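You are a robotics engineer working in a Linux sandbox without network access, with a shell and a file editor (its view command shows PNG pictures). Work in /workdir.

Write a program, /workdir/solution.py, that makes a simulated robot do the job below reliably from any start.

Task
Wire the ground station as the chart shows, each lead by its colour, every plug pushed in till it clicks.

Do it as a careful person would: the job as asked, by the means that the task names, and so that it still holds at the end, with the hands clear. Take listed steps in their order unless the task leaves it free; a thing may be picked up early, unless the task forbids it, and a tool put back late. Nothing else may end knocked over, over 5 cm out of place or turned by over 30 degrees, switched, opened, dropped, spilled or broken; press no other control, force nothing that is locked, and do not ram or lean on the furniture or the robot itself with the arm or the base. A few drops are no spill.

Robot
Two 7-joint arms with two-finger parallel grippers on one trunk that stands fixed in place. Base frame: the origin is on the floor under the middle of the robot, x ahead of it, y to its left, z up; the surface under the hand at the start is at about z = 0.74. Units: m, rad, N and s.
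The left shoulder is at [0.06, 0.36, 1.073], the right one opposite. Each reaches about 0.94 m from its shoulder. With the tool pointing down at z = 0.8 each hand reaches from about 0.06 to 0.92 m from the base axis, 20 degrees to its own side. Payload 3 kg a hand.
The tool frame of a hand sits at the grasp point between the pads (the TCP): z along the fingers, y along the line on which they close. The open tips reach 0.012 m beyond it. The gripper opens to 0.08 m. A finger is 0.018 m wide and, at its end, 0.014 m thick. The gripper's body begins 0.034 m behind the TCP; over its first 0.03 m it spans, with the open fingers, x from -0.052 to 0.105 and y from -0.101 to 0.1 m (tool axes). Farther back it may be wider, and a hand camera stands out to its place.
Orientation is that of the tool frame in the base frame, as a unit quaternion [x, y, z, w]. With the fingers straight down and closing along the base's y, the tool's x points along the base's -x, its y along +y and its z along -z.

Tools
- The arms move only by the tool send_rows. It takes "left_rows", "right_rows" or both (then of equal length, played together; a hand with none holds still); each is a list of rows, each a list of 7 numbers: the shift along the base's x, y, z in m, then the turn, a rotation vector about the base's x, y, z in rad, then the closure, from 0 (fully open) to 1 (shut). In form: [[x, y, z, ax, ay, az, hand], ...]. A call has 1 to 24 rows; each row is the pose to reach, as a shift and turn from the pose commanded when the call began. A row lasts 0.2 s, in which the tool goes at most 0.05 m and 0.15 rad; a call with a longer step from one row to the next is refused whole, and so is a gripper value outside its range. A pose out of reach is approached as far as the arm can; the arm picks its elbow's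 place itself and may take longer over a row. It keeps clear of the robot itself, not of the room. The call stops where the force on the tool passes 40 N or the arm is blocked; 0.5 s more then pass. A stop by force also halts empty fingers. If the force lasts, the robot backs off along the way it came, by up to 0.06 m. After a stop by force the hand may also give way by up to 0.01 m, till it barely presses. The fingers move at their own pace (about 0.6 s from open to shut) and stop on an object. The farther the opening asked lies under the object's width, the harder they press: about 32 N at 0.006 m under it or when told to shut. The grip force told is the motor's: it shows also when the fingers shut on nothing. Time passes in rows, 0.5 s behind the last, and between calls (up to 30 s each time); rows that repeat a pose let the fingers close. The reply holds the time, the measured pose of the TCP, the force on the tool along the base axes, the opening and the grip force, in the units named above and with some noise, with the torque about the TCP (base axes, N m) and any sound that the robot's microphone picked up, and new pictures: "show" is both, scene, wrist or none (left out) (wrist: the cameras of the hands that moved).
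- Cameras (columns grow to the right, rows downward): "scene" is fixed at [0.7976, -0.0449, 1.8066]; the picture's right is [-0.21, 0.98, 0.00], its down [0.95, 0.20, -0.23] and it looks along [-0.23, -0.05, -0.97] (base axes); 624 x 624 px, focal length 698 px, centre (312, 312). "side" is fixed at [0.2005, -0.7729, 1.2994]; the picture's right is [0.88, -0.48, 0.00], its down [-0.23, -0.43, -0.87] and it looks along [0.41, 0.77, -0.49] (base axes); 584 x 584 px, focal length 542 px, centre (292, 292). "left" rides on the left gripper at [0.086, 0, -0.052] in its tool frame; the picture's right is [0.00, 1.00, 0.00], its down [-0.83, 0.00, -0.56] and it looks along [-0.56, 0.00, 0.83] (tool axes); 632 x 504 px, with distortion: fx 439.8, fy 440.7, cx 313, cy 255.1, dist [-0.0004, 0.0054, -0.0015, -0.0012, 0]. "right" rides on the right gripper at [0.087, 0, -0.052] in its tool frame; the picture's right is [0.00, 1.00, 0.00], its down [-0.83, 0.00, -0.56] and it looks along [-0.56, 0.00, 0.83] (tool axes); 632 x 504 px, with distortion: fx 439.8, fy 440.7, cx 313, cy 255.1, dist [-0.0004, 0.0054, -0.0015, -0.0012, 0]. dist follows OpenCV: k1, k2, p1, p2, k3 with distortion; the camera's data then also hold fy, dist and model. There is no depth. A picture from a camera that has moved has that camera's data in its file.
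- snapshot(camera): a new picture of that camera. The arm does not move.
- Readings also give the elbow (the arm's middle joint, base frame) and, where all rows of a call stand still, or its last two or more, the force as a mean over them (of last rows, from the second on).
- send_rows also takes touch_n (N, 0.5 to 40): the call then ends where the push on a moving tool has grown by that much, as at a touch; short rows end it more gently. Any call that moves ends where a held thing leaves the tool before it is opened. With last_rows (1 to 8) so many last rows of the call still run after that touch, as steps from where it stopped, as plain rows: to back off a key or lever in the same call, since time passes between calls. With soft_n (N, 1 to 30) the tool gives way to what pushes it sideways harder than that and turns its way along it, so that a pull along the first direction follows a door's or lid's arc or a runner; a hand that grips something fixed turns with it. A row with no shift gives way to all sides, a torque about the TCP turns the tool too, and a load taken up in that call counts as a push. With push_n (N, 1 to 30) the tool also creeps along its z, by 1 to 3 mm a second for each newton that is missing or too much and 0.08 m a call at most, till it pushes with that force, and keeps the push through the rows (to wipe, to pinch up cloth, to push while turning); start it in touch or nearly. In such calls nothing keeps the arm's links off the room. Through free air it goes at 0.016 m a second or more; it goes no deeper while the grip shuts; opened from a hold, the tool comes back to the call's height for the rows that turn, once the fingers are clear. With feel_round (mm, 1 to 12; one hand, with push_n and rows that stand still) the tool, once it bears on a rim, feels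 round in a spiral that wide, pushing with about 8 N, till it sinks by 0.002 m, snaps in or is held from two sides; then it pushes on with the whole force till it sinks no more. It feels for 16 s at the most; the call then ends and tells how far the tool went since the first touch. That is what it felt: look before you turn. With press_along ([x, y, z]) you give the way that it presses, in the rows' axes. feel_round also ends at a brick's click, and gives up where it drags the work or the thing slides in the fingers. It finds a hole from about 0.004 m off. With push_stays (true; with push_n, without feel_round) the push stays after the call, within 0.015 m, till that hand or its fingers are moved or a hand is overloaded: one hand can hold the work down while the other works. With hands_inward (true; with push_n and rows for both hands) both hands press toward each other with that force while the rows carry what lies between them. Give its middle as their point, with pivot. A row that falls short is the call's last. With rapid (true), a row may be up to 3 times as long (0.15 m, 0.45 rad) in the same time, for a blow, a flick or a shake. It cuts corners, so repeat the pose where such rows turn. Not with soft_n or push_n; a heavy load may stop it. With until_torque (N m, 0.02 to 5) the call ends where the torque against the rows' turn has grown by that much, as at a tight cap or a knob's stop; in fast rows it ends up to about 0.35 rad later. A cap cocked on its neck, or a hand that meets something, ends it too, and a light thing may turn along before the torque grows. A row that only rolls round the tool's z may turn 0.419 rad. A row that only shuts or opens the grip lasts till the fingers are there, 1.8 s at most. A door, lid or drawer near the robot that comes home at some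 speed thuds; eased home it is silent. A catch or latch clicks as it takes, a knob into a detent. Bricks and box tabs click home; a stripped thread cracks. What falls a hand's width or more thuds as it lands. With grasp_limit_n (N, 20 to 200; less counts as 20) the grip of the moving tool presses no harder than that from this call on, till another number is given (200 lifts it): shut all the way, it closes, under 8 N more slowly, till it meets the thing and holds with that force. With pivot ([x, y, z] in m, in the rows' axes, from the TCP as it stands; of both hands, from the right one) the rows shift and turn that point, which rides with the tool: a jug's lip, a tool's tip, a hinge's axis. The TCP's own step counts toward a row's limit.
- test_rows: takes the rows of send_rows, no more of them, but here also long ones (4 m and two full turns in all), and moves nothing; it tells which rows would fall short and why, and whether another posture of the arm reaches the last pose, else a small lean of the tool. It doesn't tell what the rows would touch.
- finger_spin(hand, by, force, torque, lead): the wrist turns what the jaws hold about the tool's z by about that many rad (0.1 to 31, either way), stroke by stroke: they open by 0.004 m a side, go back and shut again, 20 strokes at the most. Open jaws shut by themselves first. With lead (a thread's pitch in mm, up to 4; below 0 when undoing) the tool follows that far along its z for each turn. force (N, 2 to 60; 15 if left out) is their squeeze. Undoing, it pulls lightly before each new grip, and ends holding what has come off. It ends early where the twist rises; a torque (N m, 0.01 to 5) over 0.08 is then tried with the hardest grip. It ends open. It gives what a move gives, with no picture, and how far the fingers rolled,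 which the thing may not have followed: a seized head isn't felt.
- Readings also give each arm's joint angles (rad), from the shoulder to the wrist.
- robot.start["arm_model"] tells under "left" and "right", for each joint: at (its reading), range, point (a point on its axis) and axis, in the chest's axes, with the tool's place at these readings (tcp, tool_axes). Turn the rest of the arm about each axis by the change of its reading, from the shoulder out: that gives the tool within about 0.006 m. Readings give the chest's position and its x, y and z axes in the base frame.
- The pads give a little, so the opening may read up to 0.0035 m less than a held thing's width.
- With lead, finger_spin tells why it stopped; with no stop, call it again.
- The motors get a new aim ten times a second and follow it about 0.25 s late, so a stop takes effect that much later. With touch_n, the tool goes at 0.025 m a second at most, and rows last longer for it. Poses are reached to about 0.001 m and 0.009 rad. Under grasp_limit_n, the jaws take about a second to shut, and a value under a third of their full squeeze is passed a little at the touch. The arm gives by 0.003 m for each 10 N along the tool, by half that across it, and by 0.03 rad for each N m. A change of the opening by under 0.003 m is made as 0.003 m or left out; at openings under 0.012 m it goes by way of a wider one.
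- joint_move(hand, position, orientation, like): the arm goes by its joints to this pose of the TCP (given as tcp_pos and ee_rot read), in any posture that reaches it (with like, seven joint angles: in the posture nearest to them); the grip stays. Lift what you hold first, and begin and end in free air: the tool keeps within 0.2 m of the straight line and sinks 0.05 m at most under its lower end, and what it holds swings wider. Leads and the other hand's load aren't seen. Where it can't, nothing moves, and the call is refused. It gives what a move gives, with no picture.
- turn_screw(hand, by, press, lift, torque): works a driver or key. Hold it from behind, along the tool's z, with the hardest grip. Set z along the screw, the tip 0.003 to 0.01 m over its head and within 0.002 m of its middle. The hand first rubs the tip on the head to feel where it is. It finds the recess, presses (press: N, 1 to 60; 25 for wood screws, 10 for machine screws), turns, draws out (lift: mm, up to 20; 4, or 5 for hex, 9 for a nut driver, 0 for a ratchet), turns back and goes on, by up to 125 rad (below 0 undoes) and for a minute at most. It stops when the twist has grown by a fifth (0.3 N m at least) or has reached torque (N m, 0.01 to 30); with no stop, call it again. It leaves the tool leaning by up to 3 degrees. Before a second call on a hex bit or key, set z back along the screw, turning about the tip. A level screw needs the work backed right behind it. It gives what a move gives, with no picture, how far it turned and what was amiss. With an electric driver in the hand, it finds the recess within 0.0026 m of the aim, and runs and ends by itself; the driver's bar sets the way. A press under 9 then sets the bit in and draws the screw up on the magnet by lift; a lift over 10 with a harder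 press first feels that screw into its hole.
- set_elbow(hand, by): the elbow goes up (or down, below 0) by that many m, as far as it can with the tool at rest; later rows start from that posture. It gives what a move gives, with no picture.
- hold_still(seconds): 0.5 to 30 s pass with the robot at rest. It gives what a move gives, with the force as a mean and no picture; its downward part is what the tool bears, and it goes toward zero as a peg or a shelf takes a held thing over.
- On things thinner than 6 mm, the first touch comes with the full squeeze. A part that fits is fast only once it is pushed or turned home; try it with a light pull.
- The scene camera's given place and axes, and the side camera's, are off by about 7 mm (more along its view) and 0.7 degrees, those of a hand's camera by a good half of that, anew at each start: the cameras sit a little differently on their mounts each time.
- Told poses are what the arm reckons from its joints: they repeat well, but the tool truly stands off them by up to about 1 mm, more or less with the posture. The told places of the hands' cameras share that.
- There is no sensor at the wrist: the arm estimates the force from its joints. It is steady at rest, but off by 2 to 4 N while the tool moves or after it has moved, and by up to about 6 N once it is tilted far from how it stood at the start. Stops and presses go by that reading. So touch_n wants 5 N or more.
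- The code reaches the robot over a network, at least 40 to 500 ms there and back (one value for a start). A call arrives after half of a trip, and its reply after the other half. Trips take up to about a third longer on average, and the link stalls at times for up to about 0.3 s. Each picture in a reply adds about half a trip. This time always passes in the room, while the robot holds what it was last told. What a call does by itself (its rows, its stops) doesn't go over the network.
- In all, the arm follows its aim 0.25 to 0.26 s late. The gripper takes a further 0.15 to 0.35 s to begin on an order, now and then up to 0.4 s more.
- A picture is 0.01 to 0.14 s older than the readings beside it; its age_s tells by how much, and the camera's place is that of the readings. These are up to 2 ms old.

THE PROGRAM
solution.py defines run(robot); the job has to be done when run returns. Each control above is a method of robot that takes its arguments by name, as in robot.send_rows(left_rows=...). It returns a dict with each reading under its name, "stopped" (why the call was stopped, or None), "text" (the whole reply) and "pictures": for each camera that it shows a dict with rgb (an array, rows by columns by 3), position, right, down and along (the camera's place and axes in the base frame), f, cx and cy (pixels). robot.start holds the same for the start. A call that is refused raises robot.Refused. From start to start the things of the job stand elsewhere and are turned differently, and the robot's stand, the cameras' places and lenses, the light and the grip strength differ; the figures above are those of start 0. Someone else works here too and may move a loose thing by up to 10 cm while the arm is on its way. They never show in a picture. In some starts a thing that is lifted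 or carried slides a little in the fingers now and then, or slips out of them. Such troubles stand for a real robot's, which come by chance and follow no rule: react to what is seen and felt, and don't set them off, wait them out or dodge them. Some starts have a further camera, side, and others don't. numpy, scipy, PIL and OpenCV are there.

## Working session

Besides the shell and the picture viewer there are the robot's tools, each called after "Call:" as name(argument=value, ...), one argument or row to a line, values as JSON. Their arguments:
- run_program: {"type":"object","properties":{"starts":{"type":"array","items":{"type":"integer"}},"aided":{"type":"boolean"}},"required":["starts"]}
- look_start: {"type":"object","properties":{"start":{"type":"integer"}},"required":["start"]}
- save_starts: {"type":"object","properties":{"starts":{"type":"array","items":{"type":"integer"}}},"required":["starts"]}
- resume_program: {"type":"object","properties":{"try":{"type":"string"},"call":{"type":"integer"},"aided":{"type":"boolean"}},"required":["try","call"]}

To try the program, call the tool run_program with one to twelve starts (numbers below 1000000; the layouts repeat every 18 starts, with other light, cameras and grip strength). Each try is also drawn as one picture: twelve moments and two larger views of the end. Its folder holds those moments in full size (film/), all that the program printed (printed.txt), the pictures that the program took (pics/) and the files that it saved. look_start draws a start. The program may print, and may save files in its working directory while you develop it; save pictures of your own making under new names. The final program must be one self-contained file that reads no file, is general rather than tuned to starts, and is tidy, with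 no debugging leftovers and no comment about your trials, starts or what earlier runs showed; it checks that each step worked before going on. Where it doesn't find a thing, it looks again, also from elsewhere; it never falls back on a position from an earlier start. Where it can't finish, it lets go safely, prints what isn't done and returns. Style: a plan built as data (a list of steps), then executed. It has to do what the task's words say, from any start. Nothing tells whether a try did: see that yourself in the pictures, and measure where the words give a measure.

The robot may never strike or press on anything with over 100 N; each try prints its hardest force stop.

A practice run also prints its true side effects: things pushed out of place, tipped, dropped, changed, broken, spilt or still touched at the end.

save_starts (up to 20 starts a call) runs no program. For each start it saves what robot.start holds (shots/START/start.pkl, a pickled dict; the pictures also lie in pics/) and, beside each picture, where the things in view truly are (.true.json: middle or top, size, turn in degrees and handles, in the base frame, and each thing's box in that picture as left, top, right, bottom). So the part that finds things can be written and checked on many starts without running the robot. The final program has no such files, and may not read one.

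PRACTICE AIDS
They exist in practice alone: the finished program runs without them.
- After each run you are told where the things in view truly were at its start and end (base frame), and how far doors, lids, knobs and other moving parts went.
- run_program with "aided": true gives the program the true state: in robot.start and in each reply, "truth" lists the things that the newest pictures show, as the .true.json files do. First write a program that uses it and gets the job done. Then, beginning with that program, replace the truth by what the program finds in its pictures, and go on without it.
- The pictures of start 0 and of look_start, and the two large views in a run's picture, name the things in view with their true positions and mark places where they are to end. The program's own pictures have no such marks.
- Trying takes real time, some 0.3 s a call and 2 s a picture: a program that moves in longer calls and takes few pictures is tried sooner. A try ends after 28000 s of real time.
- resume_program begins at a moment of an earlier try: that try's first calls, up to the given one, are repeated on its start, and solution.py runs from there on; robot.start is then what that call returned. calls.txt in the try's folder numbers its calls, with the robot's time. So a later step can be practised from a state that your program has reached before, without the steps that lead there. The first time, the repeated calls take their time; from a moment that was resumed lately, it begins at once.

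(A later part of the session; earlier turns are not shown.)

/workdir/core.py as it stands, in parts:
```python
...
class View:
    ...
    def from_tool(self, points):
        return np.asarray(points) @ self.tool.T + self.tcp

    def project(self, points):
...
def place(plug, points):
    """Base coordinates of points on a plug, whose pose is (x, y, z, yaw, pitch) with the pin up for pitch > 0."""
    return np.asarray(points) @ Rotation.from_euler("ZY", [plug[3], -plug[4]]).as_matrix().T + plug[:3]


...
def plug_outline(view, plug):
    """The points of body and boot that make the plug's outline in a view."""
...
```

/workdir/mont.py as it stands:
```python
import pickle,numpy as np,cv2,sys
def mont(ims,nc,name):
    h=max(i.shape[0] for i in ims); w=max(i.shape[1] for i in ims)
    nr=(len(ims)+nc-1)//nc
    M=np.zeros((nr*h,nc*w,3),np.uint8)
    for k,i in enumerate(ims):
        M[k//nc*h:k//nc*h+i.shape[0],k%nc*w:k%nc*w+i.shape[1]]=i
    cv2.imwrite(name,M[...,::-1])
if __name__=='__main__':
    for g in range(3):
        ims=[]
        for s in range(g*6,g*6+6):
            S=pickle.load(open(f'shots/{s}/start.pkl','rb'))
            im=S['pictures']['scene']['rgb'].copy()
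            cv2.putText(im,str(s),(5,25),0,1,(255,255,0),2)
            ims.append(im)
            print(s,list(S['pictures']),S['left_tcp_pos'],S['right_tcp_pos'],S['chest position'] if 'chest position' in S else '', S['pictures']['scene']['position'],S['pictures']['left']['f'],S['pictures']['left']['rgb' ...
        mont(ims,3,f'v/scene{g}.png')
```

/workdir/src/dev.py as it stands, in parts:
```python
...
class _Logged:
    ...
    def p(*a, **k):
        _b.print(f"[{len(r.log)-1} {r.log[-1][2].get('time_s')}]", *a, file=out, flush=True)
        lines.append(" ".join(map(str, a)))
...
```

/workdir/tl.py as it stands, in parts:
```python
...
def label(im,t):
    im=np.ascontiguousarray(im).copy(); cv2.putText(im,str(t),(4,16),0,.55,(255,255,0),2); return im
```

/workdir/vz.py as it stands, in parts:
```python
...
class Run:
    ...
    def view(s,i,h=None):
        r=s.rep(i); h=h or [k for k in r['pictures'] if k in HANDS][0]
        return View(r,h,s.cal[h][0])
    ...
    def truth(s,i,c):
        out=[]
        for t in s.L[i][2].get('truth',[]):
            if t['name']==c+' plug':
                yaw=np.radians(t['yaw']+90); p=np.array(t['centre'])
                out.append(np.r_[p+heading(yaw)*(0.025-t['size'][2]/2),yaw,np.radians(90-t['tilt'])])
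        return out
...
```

```bash
cd /workdir && cat src/p_job.py src/z_main.py src/dev.py
```

```text
# ---------------------------------------------------------------- the job

class Job:
    """The robot at the station, with what it has learnt and done so far."""

    CARRY_HEIGHT = 0.072    # of a carried plug, above the ones already in
    STAND_OFF = 0.045       # of a plug from its seat, where it is measured in the fingers
    PUSH = 24.0

    def __init__(self, robot):
        self.arms = Arms(robot)
        self.station = {}
        self.wiring = {}
        self.filled = set()
        self.failed_grips = []
        self.shifts = 0

    # ---- getting to know the station

    def look_both(self, poses):
        """Both hands' views from these poses."""
        self.arms.move({hand: [poses[hand]] for hand in HANDS}, look=True)
        return {hand: self.arms.view(hand) for hand in HANDS}

    def mirrored(self, u, v, w, yaw=0, pitch=0, shift=0.0):
        """A pose for each hand, on its own side of the station; angles in degrees."""
        return {hand: self.station[hand].pose(u, shift + v * SIDE[hand], w, deg(yaw) * SIDE[hand], deg(pitch))
                for hand in HANDS}

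    def locate_station(self):
        for x, y, pitch in ((0.50, 0.20, -3), (0.45, 0.17, 12), (0.45, 0.28, -15), (0.55, 0.30, 10)):
            views = self.look_both({hand: np.array([x, y * SIDE[hand], 1.08, 0, deg(pitch)]) for hand in HANDS})
            if station := find_station(list(views.values())):
                self.station = {hand: station for hand in HANDS}
                return
        raise Trouble("the station wasn't found")

    def calibrate_cameras(self):
        views, fits = [], dict.fromkeys(HANDS)
        for places in (((-0.12, 0.16, 0.30, 0, 28), (-0.10, 0.16, 0.17, -28, 18), (-0.10, 0.17, 0.17, 28, 18),
                        (-0.07, 0.20, 0.14, 0, 10)),
                       ((-0.08, 0.17, 0.14, 0, 10, -0.09), (-0.08, 0.17, 0.14, 0, 10, 0.09))):
            views += [self.look_both(self.mirrored(*where)) for where in places]
            fits = {hand: fits[hand] or calibrate([pair[hand] for pair in views], self.station[hand]) for hand in HANDS}
            if all(fits.values()):
                for hand in HANDS:
                    self.arms.mount[hand], self.station[hand] = fits[hand]
                return
        raise Trouble("the sockets weren't seen well enough")

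    def study_chart(self):
        views = []
        for where in ((-0.12, 0.16, 0.31, 0, 34), (-0.10, 0.18, 0.28, -15, 38), (-0.08, 0.16, 0.30, 0, 36, 0.08),
                      (-0.08, 0.16, 0.30, 0, 36, -0.08)):
            views += self.look_both(self.mirrored(*where)).values()
            if wiring := read_chart(views, self.station["left"]):
                self.wiring = wiring
                return
        raise Trouble("the chart couldn't be read")

    # ---- finding a plug

    def post(self, hand):
        """The pose from which a hand overlooks its half of the table."""
        return self.mirrored(-0.165, 0.21, 0.36, 0, -22)[hand]

    def sight(self, hand):
        return Sight(self.arms.view(hand), self.station[hand])

    def survey(self, colour):
        """The table from above and the loose plugs of a colour, from more places if one of them is missing."""
        wanted = sum(wire == colour and socket not in self.filled for socket, wire in self.wiring.items())
        sights = []
        for hand in HANDS:
            self.arms.set_opening(hand, GRIP_OPENING)
        for poses in ({hand: self.post(hand) for hand in HANDS}, self.mirrored(-0.12, 0.38, 0.30, 0, -18),
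                      self.mirrored(-0.13, 0.19, 0.24, 0, -18, 0.12), self.mirrored(-0.13, 0.19, 0.24, 0, -18, -0.12)):
            sights += [Sight(view, self.station[hand]) for hand, view in self.look_both(poses).items()]
            scene = Scene(sights, self.station["left"])
            plugs = [plug for plug, _ in scene.plugs(colour)[:wanted]]
            if len(plugs) == wanted:
                break
        if not plugs:
            raise Trouble(f"no loose {colour} plug was found")
        return scene, plugs

    def plug_for(self, socket, plugs):
        """Of a lead's loose plugs, the one that goes to this socket without crossing the other."""
        mate = self.mate(socket)
        station = self.station["left"]
        return max(plugs, key=lambda plug: station.to_local(plug[:3])[1] * np.sign(socket.v - mate.v))

    def mate(self, socket):
        """The socket that takes the other end of the same lead."""
        return next(other for other, colour in self.wiring.items() if colour == self.wiring[socket] and other != socket)

    def look_closely(self, scene, colour, plug, hand):
        """The scene with a close view of a plug added, and the plug in it; None if it has gone."""
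        station, boxes = self.station[hand], obstacles(self.filled)
        middle = place(plug, [-0.012, 0, 0])
        poses = [np.array([*(middle - 0.013 * heading(yaw))[:2], station.origin[2] + height, yaw, deg(3)])
                 for turn in deg([0, 180, 30, -30, 150, -150, 60, -60, 90, -90]) for height in (0.085, 0.125)
                 for yaw in [wrap(plug[3] + turn)]]
        pose = next((pose for pose in poses if strain(hand, pose) < np.inf and clearance(station, boxes, pose) > 0.008),
                    None)
        if pose is None:
            return scene, plug
        idle = HANDS[hand == "left"]
        over = np.array([*pose[:2], station.origin[2] + 0.17, *pose[3:]])
        self.arms.move({hand: [over, pose], idle: [self.mirrored(-0.2, 0.42, 0.36, 0, -10)[idle]]}, look=True)
        sight = self.sight(hand)
        near = [found for found, _ in find_plugs(sight, colour, station)
                if np.linalg.norm(found[:2] - plug[:2]) < 0.012]
        return (Scene([sight, *scene.sights], station), near[0]) if near else None

    # ---- taking hold

    def can_seat(self, hand, socket, pitch=deg(3)):
        """The cost of a hand's reaching a socket; infinite if it can't."""
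        return strain(hand, seat(self.station[hand], socket) + [0, 0, 0.009, 0, pitch])

    def choose_grip(self, scene, socket, plug, hands):
        """The best grip on a plug or its tail for one of these hands."""
        colour, boxes = self.wiring[socket], obstacles(self.filled)
        tail = scene.tail(colour, plug)
        taken = scene.clutter(colour, plug, tail)
        options = []
        for hand in hands:
            for cost, offset, pose, opening, facing in grip_poses(self.station[hand], plug, tail):
                if SIDE[hand] * pose[3] > deg(150):
                    pose[3] -= SIDE[hand] * 2 * np.pi
                seating = self.can_seat(hand, socket, pose[4]) if facing else np.inf
                cost += strain(hand, pose) + 0.15 * abs(pose[3])
                cost += seating if seating < np.inf else 2.0 + self.shifts
                cost += 2.0 * sum(np.linalg.norm(pose[:3] - failed[:3]) < 0.012 for failed in self.failed_grips)
                options.append(Grip(cost, hand, pose, opening, offset, seating < np.inf))
        best = Grip(np.inf, *[None] * 5)
        for grip in sorted(options, key=lambda grip: grip.cost):
            if grip.cost >= best.cost:
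                break
            station = self.station[grip.hand]
            cost = grip.cost + crowding(taken, station, grip.pose, grip.opening)
            if cost < best.cost and clearance(station, boxes, grip.pose) > 0.003:
                best = grip._replace(cost=cost)
        if best.hand is None:
            raise Trouble(f"the {colour} plug can't be got at")
        return best, taken

    def take(self, grip):
        """Come down on a grip and shut the fingers; tell whether they hold something of the right thickness."""
        arms, hand = self.arms, grip.hand
        arms.set_opening(hand, grip.opening)
        height = max(arms.pose[hand][2] - grip.pose[2], 0.06)
        if arms.move({hand: [raised(grip.pose, height), raised(grip.pose, 0.022)]}, speed=0.12):
            return False
        if np.linalg.norm(arms.tcp(hand) - arms.pose[hand][:3]) > 0.004:
            return False
        if arms.move({hand: [grip.pose]}, speed=0.025, touch_n=7) and arms.tcp(hand)[2] > grip.pose[2] + 0.003:
            return False
        arms.grip(hand, 0.0)
        low, high = (0.0095, 0.0132) if grip.offset < PLUG_HALF_LENGTH else (0.001, 0.005)
        return low < arms.opening(hand) < high

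    def let_go(self, hand, opening=GRIP_OPENING):
        """Open the fingers and take the hand up and back to its post."""
        arms = self.arms
        arms.grip(hand, opening)
        pose = arms.pose[hand]
        over = raised(pose, max(self.station[hand].origin[2] + 0.17 - pose[2], 0))
        arms.move({hand: [raised(pose, 0.012), over, self.post(hand)]})

    # ---- moving a plug to where it can be taken

    def free_spot(self, socket, plug, grip, taken):
        """The hand pose that lays a held plug where it has room, facing the station."""
        hand, station, boxes = grip.hand, self.station[grip.hand], obstacles(self.filled)
        rigid = grip.offset < 0.06
        u, v, _ = station.to_local(plug[:3])
        options = []
        turns = wrap(station.yaw + deg(np.array([-20, 0, 20])) - plug[3]) if rigid else [0.0]
        for turn, spot in itertools.product(turns, grid(np.arange(-0.24, -0.08, 0.02), np.arange(-0.44, 0.45, 0.02))):
            goal = np.array([*station.to_base([*spot, PLUG_HALF_WIDTH]), plug[3] + turn, 0.0])
            pose = grip.pose.copy()
            pose[:2] = goal[:2] + Frame(np.zeros(3), turn).to_base(grip.pose[:3] - plug[:3])[:2]
            pose[3] += turn
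            regrip = np.array([*goal[:2], goal[2] + 0.009, wrap(goal[3]), deg(3)])
            way = goal[:3] - plug[:3]
            cost = (strain(hand, pose) + min(strain(other, regrip) + self.can_seat(other, socket) for other in HANDS)
                    + 8 * np.linalg.norm(way) + 0.5 * abs(turn) + 2 * abs(spot[1] - socket.v)
                    + 60 * max(0.04 - np.linalg.norm(way), 0))
            if not rigid:
                cost += 30 * abs(way @ np.cross(UP, heading(plug[3]))) + 60 * max(way @ heading(plug[3]) + 0.04, 0)
            if self.mate(socket) in self.filled:
                cost += 100 * max(np.linalg.norm(place(goal, [BOOT_END, 0, 0])
                                                 - place(seat(station, self.mate(socket)), [BOOT_END, 0, 0])) - 0.3, 0)
            options.append((cost, pose, goal, regrip))
        best = (np.inf, None)
        around = grid(np.linspace(-0.03, 0.03, 16), np.linspace(-0.036, 0.036, 25), [-0.002])
        for cost, pose, goal, regrip in sorted(options, key=lambda option: option[0]):
            if cost >= best[0]:
                break
            cost += 30 * taken(place(goal, around)).mean()
            if cost < best[0] and min(clearance(station, boxes, pose), clearance(station, boxes, regrip)) > 0.008:
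                best = (cost, pose)
        return best[1]

    def shift(self, socket, plug, grip, taken):
        """Draw a held plug out from where it lies and lay it down in the open."""
        arms, hand = self.arms, grip.hand
        self.shifts += 1
        goal = self.free_spot(socket, plug, grip, taken)
        if goal is None:
            return
        start = arms.pose[hand]
        back = start.copy()
        back[:3] -= np.clip((start[:3] - goal[:3]) @ heading(plug[3]), 0, 0.04) * heading(plug[3])
        lift = 0.02 if grip.offset < 0.06 else 0.006
        if not arms.move({hand: [raised(back, 0.004), raised(back, lift), raised(goal, lift), raised(goal, 0.008)]},
                         speed=0.08):
            arms.move({hand: [raised(goal, 0.001)]}, speed=0.025, touch_n=7)

    # ---- seating a plug

    def measure_held(self, hand, colour, grip):
        """The pose of the plug in the fingers, or None if it isn't there."""
        arms = self.arms
        sight = self.sight(hand)
        pitch = arms.pose[hand][4] - grip.pose[4]
        drop = grip.pose[2] - self.station[hand].origin[2] - PLUG_HALF_WIDTH
        expected = np.array([*place(np.array([*arms.tcp(hand), arms.pose[hand][3], pitch]), [grip.offset, 0, -drop]),
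                             arms.pose[hand][3], pitch])
        spread = np.array([0.003, 0.003, 0.002, 0.04, 0.08])
        plug, seen = fit_plug(sight, colour, expected, spread)
        if seen < 0.7:
            guesses = [expected + [along, 0, up, 0, deg(tilt)] for along, up, tilt in
                       grid([-0.006, 0, 0.006], [-0.004, 0.002], [-20, 0, 20])]
            plug, seen = max([(plug, seen)] + [fit_plug(sight, colour, guess, 2 * spread) for guess in guesses],
                             key=lambda fit: fit[1])
        return plug if seen > 0.45 else None

    def insert(self, socket, grip):
        """Carry a held plug to its socket and push it home; tell whether it clicked in."""
        arms, hand, colour = self.arms, grip.hand, self.wiring[socket]
        station = self.station[hand]
        start = arms.pose[hand]
        ready = seat(station, socket, self.STAND_OFF)
        ready[:3] += (start[2] - station.origin[2] - PLUG_HALF_WIDTH) * UP - grip.offset * heading(station.yaw)
        ready[4] = start[4]
        path = [raised(start, self.CARRY_HEIGHT - PLUG_HALF_WIDTH), raised(ready, self.CARRY_HEIGHT - SOCKET_HEIGHT), ready]
        if arms.move({hand: path}, speed=0.12, look=True, rest=2):
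            return False
        plug = self.measure_held(hand, colour, grip)
        if plug is None:
            return False
        home = hand_pose_for(arms, hand, plug, seat(station, socket))
        if clearance(station, obstacles(self.filled), home) < 0.0:
            return False
        way, pin = heading(station.yaw), PIN_LENGTH[socket.kind]
        arms.move({hand: [ahead(home, -pin - 0.012), ahead(home, -pin - 0.003)]}, speed=0.05)
        arms.sounds.clear()
        arms.move({hand: [arms.pose[hand]]}, rest=3, push_n=self.PUSH, feel_round=4, press_along=list(map(float, way)))
        short = (home[:3] - arms.tcp(hand)) @ way
        return short < 0.003 and any("snap" in sound or "click" in sound for sound in arms.sounds)

    def put_back(self, socket, grip):
        """Lay down a plug that didn't go in, in front of its socket."""
        arms, hand = self.arms, grip.hand
        station = self.station[hand]
        if arms.opening(hand) < 0.002:
            return
        u, v, w = station.to_local(arms.pose[hand][:3])
        back = station.pose(min(u, -0.12), v, max(w, 0.04), 0, grip.pose[4])
        arms.move({hand: [ahead(arms.pose[hand], -0.02), back]}, speed=0.06)
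        arms.move({hand: [np.array([*back[:2], grip.pose[2] + 0.002, *back[3:]])]}, speed=0.025, touch_n=7)

    def wire(self, socket):
        """Bring the plug that the chart asks for into a socket."""
        colour = self.wiring[socket]
        self.failed_grips, self.shifts = [], 0
        for _ in range(7):
            scene, plugs = self.survey(colour)
            plug = self.plug_for(socket, plugs)
            grip, _ = self.choose_grip(scene, socket, plug, HANDS)
            hand = grip.hand
            if closer := self.look_closely(scene, colour, plug, hand):
                scene, plug = closer
                grip, taken = self.choose_grip(scene, socket, plug, [hand])
                if not self.take(grip):
                    self.failed_grips.append(grip.pose)
                elif not grip.direct:
                    self.shift(socket, plug, grip, taken)
                elif self.insert(socket, grip):
                    self.filled.add(socket)
                else:
                    self.put_back(socket, grip)
            self.let_go(hand)
            if socket in self.filled:
                return
        raise Trouble(f"the {colour} plug didn't go into {socket.name}")


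def raised(pose, height):
    return pose + [0, 0, height, 0, 0]


def ahead(pose, distance):
    return pose + [*(distance * heading(pose[3])), 0, 0]


def hand_pose_for(arms, hand, plug, goal):
    """The hand pose that brings a held plug to a level goal. A slight tilt is left as it is, with the pin's tip on line."""
    pitch = -np.sign(plug[4]) * max(abs(plug[4]) - deg(2), 0)
    pose = arms.pose[hand] + [0, 0, 0, wrap(goal[3] - arms.pose[hand][3]), pitch]
    tip = [PLUG_HALF_LENGTH + 0.012, 0, 0]
    held = (place(plug, tip) - arms.tcp(hand)) @ tool_axes(*arms.pose[hand][3:])
    pose[:3] = place(goal, tip) - tool_axes(*pose[3:]) @ held
    return pose


def run(robot):
    job = Job(robot)
    job.locate_station()
    job.calibrate_cameras()
    job.study_chart()
    for index in (1, 2, 9, 7, 4, 8, 6, 3, 0, 5):
        try:
            job.wire(SOCKETS[index])
        except Trouble as trouble:
            print("Not done:", trouble)
    print("filled", len(job.filled))



import pickle as _pickle, time as _time, builtins as _b, traceback as _tb
_real_run = run
class _Logged:
    def __init__(s, robot):
        s._r = robot; s.start = robot.start; s.Refused = robot.Refused
        s.log = [("start", {}, s.pack(robot.start))]
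    def pack(s, rep):
        rep = dict(rep)
        if "pictures" in rep:
            rep["pictures"] = {c: {**v, "rgb": cv2.imencode(".png", np.asarray(v["rgb"]))[1]} for c, v in rep["pictures"].items()}
        return rep
    def __getattr__(s, name):
        f = getattr(s._r, name)
        def call(**kw):
            rep = f(**kw)
            s.log.append((name, kw, s.pack(rep)))
            if rep.get("stopped") or rep.get("heard"):
                print("   <", str(rep.get("stopped"))[:150], rep.get("heard"))
            for h in HANDS:
                if np.linalg.norm(rep.get(h + "_force", 0)) > 12: print("   F", h, rep[h + "_force"])
            return rep
        return call
_events = []
def _fmt(job, x):
    st = job.station.get("left")
    if isinstance(x, Socket): return f"#{SOCKETS.index(x)}{job.wiring.get(x, '')}"
    if isinstance(x, Grip): return f"G({x.cost:.1f} {x.hand} {_fmt(job, x.pose)} off{x.offset*1000:.0f} {'D' if x.direct else 'shift'})"
    if isinstance(x, np.ndarray) and x.shape == (5,):
        l = st.to_local(x[:3]) * 1000
        return f"[{l[0]:.1f} {l[1]:.1f} {l[2]:.1f} {np.degrees(x[3]):.0f}° {np.degrees(x[4]):.1f}°]"
    if isinstance(x, (tuple, list, set)): return "(" + " ".join(filter(None, (_fmt(job, y) for y in x))) + ")"
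    if isinstance(x, Scene) or callable(x): return ""
    if isinstance(x, float): return f"{x:.4f}"
    return str(x)
def _wrap(name, r):
    f = getattr(Job, name)
    def g(job, *a, **k):
        c0 = len(r.log)
        if name == "wire": print("WIRE", _fmt(job, a))
        out = f(job, *a, **k)
        if name != "wire":
            print(" ", name, "" if name in ("choose_grip", "look_closely", "take", "insert", "free_spot", "shift", "measure_held") else _fmt(job, a), "->", _fmt(job, out))
        plain = lambda xs: [tuple(x) if isinstance(x, (Grip, Socket)) else x for x in xs if not (isinstance(x, Scene) or callable(x))]
        _events.append((name, c0, len(r.log), plain(a), plain(out if type(out) is tuple else [out]),
                        {h: (job.arms.mount[h], job.station[h].origin, job.station[h].yaw) for h in job.station}, [SOCKETS.index(s) for s in job.filled]))
        return out
    setattr(Job, name, g)
def run(robot):
    r = _Logged(robot)
    out = open("trace.txt", "w")
    lines = []
    def p(*a, **k):
        _b.print(f"[{len(r.log)-1} {r.log[-1][2].get('time_s')}]", *a, file=out, flush=True)
        lines.append(" ".join(map(str, a)))
    globals()["print"] = p
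    np.set_printoptions(precision=4, suppress=True, linewidth=200)
    for name in _TRACED:
        if hasattr(Job, name): _wrap(name, r)
    t = _time.time()
    try:
        _real_run(r)
    except BaseException:
        p(_tb.format_exc()); raise
    finally:
        _pickle.dump(r.log, open("log.pkl", "wb")); _pickle.dump(_events, open("events.pkl", "wb"))
        _b.print(f"real {_time.time()-t:.0f}s cpu {_time.process_time():.0f}s;", lines[-1][:200] if lines else "")
_TRACED = "wire survey choose_grip look_closely take free_spot shift measure_held insert put_back push_home inspect".split()
```

```bash
cd /workdir && cat src/c_station.py src/d_chart.py; cat vz.py tl.py
```

```text
# ---------------------------------------------------------------- station and calibration

def unit_points(unit):
    """Points on a unit's top and front, and points just beside it, in station coordinates."""
    across = np.linspace(unit.right + 0.004, unit.left - 0.004, 12)
    deep = np.linspace(0.004, UNIT_DEPTH - 0.004, 7)
    inside = np.vstack([grid(deep, across, [UNIT_HEIGHT]), grid([0.0], across, [0.024, 0.032, 0.052])])
    outside = np.vstack([grid([UNIT_DEPTH + 0.005], across, [UNIT_HEIGHT]),
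                         grid([0.0], across, [BOARD_HEIGHT - 0.007]),
                         grid(deep, [unit.right - 0.007, unit.left + 0.007], [UNIT_HEIGHT])])
    return inside, outside


def find_station(views):
    """The station's frame to within about a centimetre, from its coloured units, or None."""
    painted = [unit for unit in UNITS if unit.colour != "dark"]
    masks = [paint_masks(view) for view in views]
    evidence = []
    for view, mask in zip(views, masks):
        hidden = view.fingers(margin=25)
        for unit in painted:
            image = cv2.GaussianBlur(np.where(hidden, 0, 2.0 * mask[unit.colour] - 1).astype(np.float32), (0, 0), 2)
            evidence.append((view, image, *unit_points(unit)))

    def score(guess):
        frame = Frame(np.array([guess[0], guess[1], TABLE_Z]), guess[2])
        return sum(view.sample(image, frame.to_base(inside)).mean()
                   - 0.5 * view.sample(image, frame.to_base(outside)).mean()
                   - 0.5 * np.abs(view.sample(image, frame.to_base(outside))).mean()
                   for view, image, inside, outside in evidence)

    guesses = []
    for view, mask in zip(views, masks):
        for unit in painted:
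            _, _, stats, centres = cv2.connectedComponentsWithStats(mask[unit.colour].astype(np.uint8))
            for centre in centres[1:][stats[1:, cv2.CC_STAT_AREA] > 1500]:
                spot = view.on_level(centre, TABLE_Z + UNIT_HEIGHT)
                for yaw in deg([-30, -15, 0, 15, 30]):
                    origin = Frame(spot, yaw).to_base([-0.025, -(unit.left + unit.right) / 2, 0])
                    guesses.append(np.array([origin[0], origin[1], yaw]))
    if not guesses:
        return None
    moves = np.vstack([np.zeros(3), np.diag([1, 1, 3.0]), -np.diag([1, 1, 3.0])])
    climbed = []
    for guess in sorted(guesses, key=score)[-4:]:
        for step in (0.02, 0.01, 0.005, 0.0025):
            for _ in range(12):
                better = max(guess + step * moves, key=score)
                if np.array_equal(better, guess):
                    break
                guess = better
        climbed.append(guess)
    best = max(climbed, key=score)
    return Frame(np.array([best[0], best[1], TABLE_Z]), best[2]) if score(best) > 0.8 else None


def ring_template(kind, offsets):
    """A socket's look, as weights over these offsets from its middle, and the colour mix it shows in."""
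    radius = np.hypot(*np.meshgrid(offsets, offsets))
    if kind == "jack":
        shape = np.clip(0.5 + np.minimum(radius - 0.0029, 0.0075 - radius) / 0.0008, 0, 1)
        return shape, radius < 0.0100, np.array([0.5, 0.5, -1.0])
    return np.exp(-0.5 * ((radius - 0.0037) / 0.0006) ** 2), radius < 0.0066, np.array([0.2, 0.4, 0.4])


def spot_socket(view, station, socket, reach):
    """The pixel at which an empty socket shows, within `reach` of where it is expected, or None."""
    step, half = 0.0003, 34
    count = half + int(reach / step)
    offsets = np.arange(-count, count + 1) * step
    face = station.to_base(grid([0.0], socket.v + offsets, SOCKET_HEIGHT + offsets)).reshape(len(offsets), -1, 3)
    shape, support, mix = ring_template(socket.kind, np.arange(-half, half + 1) * step)
    patch = view.sample(view.rgb @ mix, face)
    match = np.nan_to_num(cv2.matchTemplate(patch, shape.astype(np.float32), cv2.TM_CCOEFF_NORMED,
                                            mask=support.astype(np.float32)), nan=0, posinf=0, neginf=0)
    i, j = np.unravel_index(match.argmax(), match.shape)
    if match[i, j] < 0.75 or min(i, j) == 0 or max(i, j) == len(match) - 1:
        return None
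    if view.sample(view.fingers(margin=6), face[i:i + 2 * half, j:j + 2 * half], outside=1).any():
        return None
    return view.project(station.to_base([
        0.0, socket.v + offsets[i + half] + step * peak_offset(*match[i - 1:i + 2, j]),
        SOCKET_HEIGHT + offsets[j + half] + step * peak_offset(*match[i, j - 1:j + 2])]))


# The two straight borders between a finger's black pad and its white back, in tool axes
# and outward from the pad's face.
PAD_BORDERS = np.array([[[0.0088, 0.0092, -0.0035], [0.0088, 0.0092, 0.0085]],
                        [[0.0075, 0.0078, -0.0058], [-0.0065, 0.0078, -0.0058]]])


def pad_borders(view):
    """The ends of the fingers' four borders in the picture, as they are expected."""
    ends = [(PAD_BORDERS + [0, view.opening / 2, 0]) * [1, side, 1] for side in (1, -1)]
    return view.project(view.from_tool(np.concatenate(ends)))


def outward_normals(ends):
    along = ends[:, 1] - ends[:, 0]
    normals = np.column_stack([along[:, 1], -along[:, 0]]) / np.linalg.norm(along, axis=1)[:, None]
    return normals * (np.sign(normals[:, 0]) * [1, 1, -1, -1])[:, None]


def spot_pad_borders(view):
    """Points on the fingers' four borders as the picture shows them, or None."""
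    image = np.log(cv2.GaussianBlur(view.rgb.mean(axis=2).astype(np.float32), (0, 0), 0.8) + 20)
    ends = pad_borders(view)
    normals = outward_normals(ends)[:, None]
    points = ends[:, :1] + np.linspace(0, 1, 12)[:, None] * (ends[:, 1:] - ends[:, :1])
    shifts = grid(*[np.arange(-60, 61, 1.5)] * 2)[:, None, None]
    for finger in (slice(0, 2), slice(2, 4)):
        moved = points[finger] + shifts
        rise = read(image, moved + 2.5 * normals[finger], 9) - read(image, moved - 2.5 * normals[finger], 9)
        total = np.where(np.abs(rise) < 3, rise, 0).mean(axis=2).min(axis=1)
        if total.max() < 0.35:
            return None
        points[finger] += shifts[total.argmax()]
    steps = np.arange(-5, 5.1, 0.5)
    profile = np.exp(read(image, points[:, :, None] + steps[:, None] * normals[:, :, None]))
    rise = profile[..., 2:] - profile[..., :-2]
    weight = np.maximum(rise - 0.4 * rise.max(axis=2, keepdims=True), 1e-6)
    return points + ((weight @ steps[1:-1]) / weight.sum(axis=2))[..., None] * normals


def border_misses(view, points):
    ends = pad_borders(view)
    return ((points - ends[:, :1]) * outward_normals(ends)[:, None]).sum(axis=2).ravel()


def calibrate(views, station):
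    """Fit one camera's mount, and the station as that arm reckons it, to its pictures of sockets and fingers."""
    borders = [(view, points) for view in views if (points := spot_pad_borders(view)) is not None]
    centres = np.array([[0.0, socket.v, SOCKET_HEIGHT] for socket in SOCKETS])
    prior = np.array([0, 0, 0, 0, 0, 0, *station.origin, station.yaw])
    spread = np.array([0.008, 0.008, 0.008, 0.005, 0.005, 0.005, 0.02, 0.02, 0.004, 0.03])

    def apply(change):
        values = prior + spread * change
        for view in views:
            view.set_mount(values[:6])
        return values[:6], Frame(values[6:9], values[9])

    def misses(change, sightings):
        _, frame = apply(change)
        return np.concatenate([change] + [0.7 * border_misses(view, points) for view, points in borders]
                              + [1.2 * (view.project(frame.to_base(centres[i])) - pixel)
                                 for view, i, pixel in sightings])

    change, sightings = np.zeros(len(prior)), []
    for reach in (0.016, 0.004, 0.002, None):
        change = least_squares(misses, change, loss="soft_l1", args=(sightings,)).x
        mount, frame = apply(change)
        if reach:
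            sightings = [(view, i, pixel) for view in views for i, socket in enumerate(SOCKETS)
                         if (pixel := spot_socket(view, frame, socket, reach)) is not None]
    good = [i for view, i, pixel in sightings
            if np.linalg.norm(view.project(frame.to_base(centres[i])) - pixel) < 3]
    return (mount, frame) if len(good) >= 10 and len(set(good)) >= 5 and len(borders) >= 2 else None


# ---------------------------------------------------------------- chart

def chart_blocks(view, station, hsv):
    """The chart's unit blocks that show whole, each as its colour and its corners (lower two first, left first)."""
    paper = cv2.dilate(hsv[..., 2], np.ones((61, 61), np.uint8))
    ink = (hsv[..., 2] < 0.74 * paper) | (hsv[..., 1] > 0.35)
    _, labels, stats, _ = cv2.connectedComponentsWithStats((~ink).astype(np.uint8), connectivity=4)
    ink |= (stats[:, cv2.CC_STAT_AREA] < 350)[labels]
    hidden = view.fingers() | view.cover([station.to_base(grid(*box.T)) for box in STATION_BOXES])
    hidden[[0, -1]] = hidden[:, [0, -1]] = True
    solid = cv2.morphologyEx((ink & ~hidden).astype(np.uint8), cv2.MORPH_OPEN, np.ones((15, 15), np.uint8))
    near_hidden = cv2.dilate(hidden.astype(np.uint8), np.ones((5, 5), np.uint8))
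    for contour in cv2.findContours(solid, cv2.RETR_EXTERNAL, cv2.CHAIN_APPROX_NONE)[0]:
        if not 1500 < cv2.contourArea(contour) < 25000 or read(near_hidden, contour[:, 0]).any():
            continue
        box = cv2.boxPoints(cv2.minAreaRect(contour))
        # The hand cameras' pictures stand on their heads: columns grow to the left, rows upward.
        corners = box[(box @ np.array([[1, -1], [-1, -1], [1, 1], [-1, 1]]).T).argmax(axis=0)]
        weights = grid(*[np.linspace(0.05, 0.95, 12)] * 2)
        hue, saturation, _ = np.median(read(hsv, np.round(block_points(corners, weights))), axis=0)
        yield "dark" if saturation < 0.4 else "blue" if 190 < hue < 250 else "orange", corners


def block_points(corners, places):
    """Pixels for places given as shares of a block's width and height, from its lower left corner."""
    x, y = places[..., :1], places[..., 1:]
    return (corners[0] * (1 - x) + corners[1] * x) * (1 - y) + (corners[2] * (1 - x) + corners[3] * x) * y


def wires_below(image, corners, count):
    """The colours of `count` evenly spaced wires that leave a block at its foot, or None."""
    colours = []
    for port in range(count):
        places = grid((port + np.linspace(0.05, 0.95, 46)) / count, np.linspace(-0.24, -0.10, 6)).reshape(46, 6, 2)
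        strip = read(image, block_points(corners, places)).mean(axis=1)
        hsv = cv2.cvtColor(strip[None], cv2.COLOR_RGB2HSV)[0]
        shade = strip.mean(axis=1) / np.median(strip.mean(axis=1))
        marked = np.flatnonzero((shade < 0.88) | (hsv[:, 1] > 0.35))
        if len(marked) < 2 or marked[0] < 8 or marked[-1] > 37 or marked[-1] - marked[0] < 4:
            return None
        counts = {colour: hue_mask(hsv, hue, span + 8, 0.35).sum() for colour, (hue, span) in HUES.items()}
        colour = max(counts, key=counts.get)
        if counts[colour] < 3:
            colour = "white"
            if shade[marked[0]:marked[-1]].max() < 0.9:
                return None
        colours.append(colour)
    return tuple(colours)


def read_chart(views, station):
    """The lead colour that the chart gives each socket, or None if it can't be read in full."""
    readings = {unit: [] for unit in UNITS}
    for view in views:
        image = view.balanced()
        for colour, corners in chart_blocks(view, station, cv2.cvtColor(image, cv2.COLOR_RGB2HSV)):
            for unit in UNITS:
                if unit.colour == colour and (wires := wires_below(image, corners, len(unit.sockets))):
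                    readings[unit].append(wires)
    if not all(readings.values()):
        return None
    colours = [colour for found in readings.values() for colour in max(found, key=found.count)]
    wiring = dict(zip(SOCKETS, colours))
    kinds = [[socket.kind for socket in SOCKETS if wiring[socket] == colour] for colour in set(colours)]
    return wiring if all(len(pair) == 2 and pair[0] == pair[1] for pair in kinds) else None

from tl import *
from core import *
def overlay(S,c,plugs,centre=None,half=None,zoom=None,size=400):
    v=S.view
    if centre is None: centre=v.project(plugs[0][:3])
    if half is None: half=int(0.035*440/np.linalg.norm(plugs[0][:3]-v.position))
    z=size/(2*half)
    M=np.array([[-z,0,size/2+z*centre[0]],[0,-z,size/2+z*centre[1]]])
    im=cv2.warpAffine(v.rgb,M,(size,size),flags=cv2.INTER_CUBIC)
    m=cv2.warpAffine(S.masks[c].astype(np.uint8),M,(size,size),flags=cv2.INTER_NEAREST)
    im[cv2.morphologyEx(m,cv2.MORPH_GRADIENT,np.ones((2,2),np.uint8))>0]=(0,255,255)
    for p in plugs:
        for q in v.project(place(p,plug_outline(v,p))):
            cv2.circle(im,tuple(np.round(M@np.r_[q,1]).astype(int).tolist()),1,(255,0,255),-1)
    return im
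WIRING=dict(zip(SOCKETS,[dict(r='red',y='yellow',g='green',w='white',b='blue')[c] for c in 'ryygwrgbwb']))
class Run:
    def __init__(s,d):
        if not d.startswith('/'): d=glob.glob(f'/workdir/runs/{d}')[0]
        s.d=d; s.L=pickle.load(open(d+'/log.pkl','rb')); s.E=pickle.load(open(d+'/events.pkl','rb'))
        s.cal=s.E[-1][5]; s.st={h:Frame(c[1],c[2]) for h,c in s.cal.items()}
    def rep(s,i):
        r=dict(s.L[i][2]); r['pictures']={k:{**v,'rgb':cv2.imdecode(v['rgb'],1)} for k,v in r.get('pictures',{}).items()}; return r
    def view(s,i,h=None):
        r=s.rep(i); h=h or [k for k in r['pictures'] if k in HANDS][0]
        return View(r,h,s.cal[h][0])
    def sight(s,i,h=None):
        v=s.view(i,h); return Sight(v,s.st[v.hand])
    def truth(s,i,c):
        out=[]
        for t in s.L[i][2].get('truth',[]):
            if t['name']==c+' plug':
                yaw=np.radians(t['yaw']+90); p=np.array(t['centre'])
                out.append(np.r_[p+heading(yaw)*(0.025-t['size'][2]/2),yaw,np.radians(90-t['tilt'])])
        return out
    def pics(s,idx,path='v/w.png',nc=3,scale=1):
        ims=[]
        for i in idx:
            for h,p in s.rep(i)['pictures'].items():
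                im=p['rgb'][::-1,::-1] if h in HANDS else p['rgb']
                ims.append(label(cv2.resize(im,None,fx=scale,fy=scale,interpolation=cv2.INTER_AREA),f'{i} {h}'))
        mont(ims,nc,path)
    def show(s,idx):
        for i in idx:
            n,kw,r=s.L[i]
            hs=[h for h in HANDS if h+'_rows' in kw] or ([kw['hand']] if 'hand' in kw else [])
            print(i,n,{k:(len(v) if 'rows' in k else v) for k,v in kw.items()},r.get('time_s'),(r.get('stopped') or '')[:90],r.get('heard') or '')
            for h in hs:
                R=Rotation.from_quat(r[h+'_ee_rot']).as_matrix(); yaw=np.arctan2(-R[0,1],R[1,1]); pitch=np.arctan2(R[:,2]@heading(yaw),-R[2,2])
                print('    ',h,(s.st[h].to_local(r[h+'_tcp_pos'])*1000).round(1),np.degrees([yaw,pitch]).round(1),'last row',np.round(kw.get(h+'_rows',[[0]])[-1],4),'F',r[h+'_force'],'w',r[h+'_width'],'q',r[h+'_joint angles'])
            extra=[k for k in r if k not in s.L[0][2] and not k.endswith('mean force') and 'allow' not in k and k not in('truth','heard')]
            if extra: print('    ',{k:r[k] for k in extra})
            odd=[l for l in r['text'].split('\n') if l.split(':')[0] not in r and 'allow' not in l]
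            if odd: print('    TEXT',odd)
import pickle,glob,json,time,sys,numpy as np,cv2
from mont import mont
np.set_printoptions(precision=4,suppress=True,linewidth=200)
def load(run):
    if isinstance(run,int): run=glob.glob(f'/workdir/runs/{run:03d}_*')[0]
    L=pickle.load(open(run+'/log.pkl','rb'))
    for n,kw,rep in L:
        for v in rep.get('pictures',{}).values(): v['rgb']=cv2.imdecode(v['rgb'],1)
    return L
def label(im,t):
    im=np.ascontiguousarray(im).copy(); cv2.putText(im,str(t),(4,16),0,.55,(255,255,0),2); return im
```

View /workdir/start0/pics/000_scene.png

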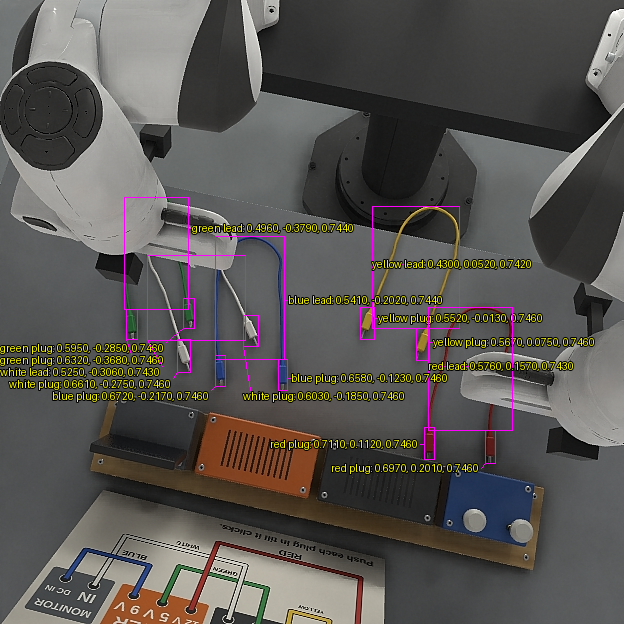

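```bash
cd /workdir && cat > m4.py <<'EOF'
from vz import *
ims=[]
for name in ('006_start0','006_start3'):
    R=Run(name)
    for e in R.E:
        if e[0]=='measure_held':
            i=e[1]-1
            hand,c=e[3][0],e[3][1]
            v=R.view(i,hand)
            ctr=v.project(v.from_tool([0,0,0.008]))
            im=v.rgb[::-1,::-1]
            x,y=632-int(ctr[0]),504-int(ctr[1])
            crop=im[max(0,y-190):y+110, x-120:x+120]
            crop=cv2.copyMakeBorder(crop,300-crop.shape[0],0,0,0,cv2.BORDER_CONSTANT)
            ims.append(label(crop,f'{name[-1]} {i} {hand[0]} {c}'))
print(len(ims))
mont(ims[:28],7,'v/w.png')
EOF
python3 m4.py
```

```text
35
```

View /workdir/v/w.png

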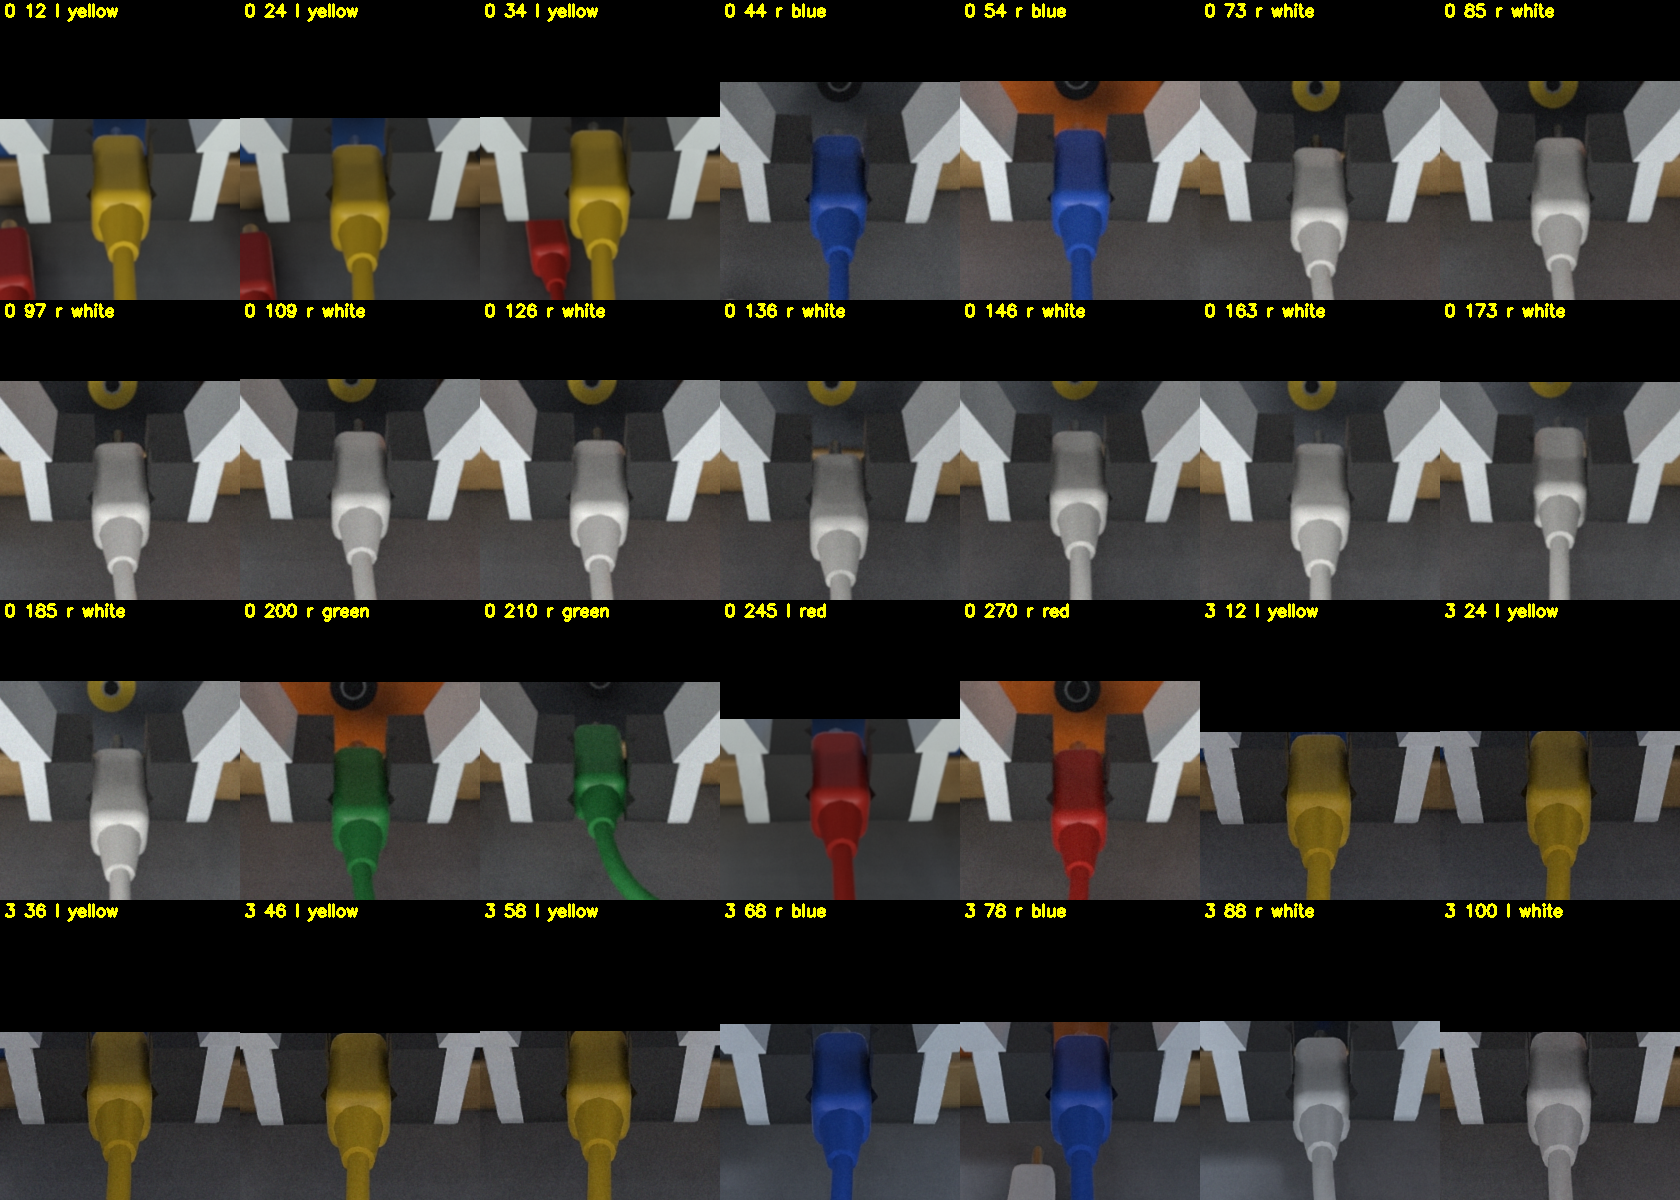

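```bash
cd /workdir && cat > m4.py <<'EOF'
from vz import *
import core
data=[]
for name in ('006_start0','006_start3'):
    R=Run(name)
    for e in R.E:
        if e[0]=='measure_held':
            i=e[1]-1
            hand,c=e[3][0],e[3][1]
            v=R.view(i,hand)
            T=R.truth(i,c)
            if not T: continue
            t=min(T,key=lambda p:np.linalg.norm(p[:3]-v.tcp))
            data.append((name,i,hand,c,v,t,e[3][2],R.st[hand]))
pickle.dump(data,open('held.pkl','wb'))
ims=[]
for k in (0,3,5,15,17,26):
    name,i,hand,c,v,t,g,st=data[k]
    ctr=v.project(t[:3]-[0.006,0,0]); half=80; size=560; z=size/(2*half)
    M=np.array([[-z,0,size/2+z*ctr[0]],[0,-z,size/2+z*ctr[1]]])
    im=cv2.warpAffine(v.rgb,M,(size,size),flags=cv2.INTER_CUBIC)
    im=np.clip(im*1.3,0,255).astype(np.uint8)
    for q in v.project(place(t,plug_outline(v,t))):
        cv2.circle(im,tuple(np.round(M@np.r_[q,1]).astype(int).tolist()),1,(255,0,255),-1)
    ims.append(label(im,f'{i} {c} {np.degrees(t[3:]).round(1)}'))
mont(ims,3,'v/w.png')
print([x for x in R.L[12][2]['truth'] if 'plug' in x['name']][:3])
EOF
python3 m4.py
```

```text
[{'name': 'yellow plug', 'centre': [0.683, 0.219, 0.782], 'size': [0.012, 0.012, 0.052], 'yaw': -90.0, 'tilt': 90, 'foot_top_z': [0.776, 0.788]}, {'name': 'yellow plug', 'centre': [0.554, 0.105, 0.746], 'size': [0.012, 0.012, 0.052], 'yaw': -123.0, 'tilt': 90, 'foot_top_z': [0.74, 0.752]}, {'name': 'green plug', 'centre': [0.629, -0.271, 0.746], 'size': [0.012, 0.012, 0.048], 'yaw': -52.0, 'tilt': 90, 'foot_top_z': [0.74, 0.752]}]
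```

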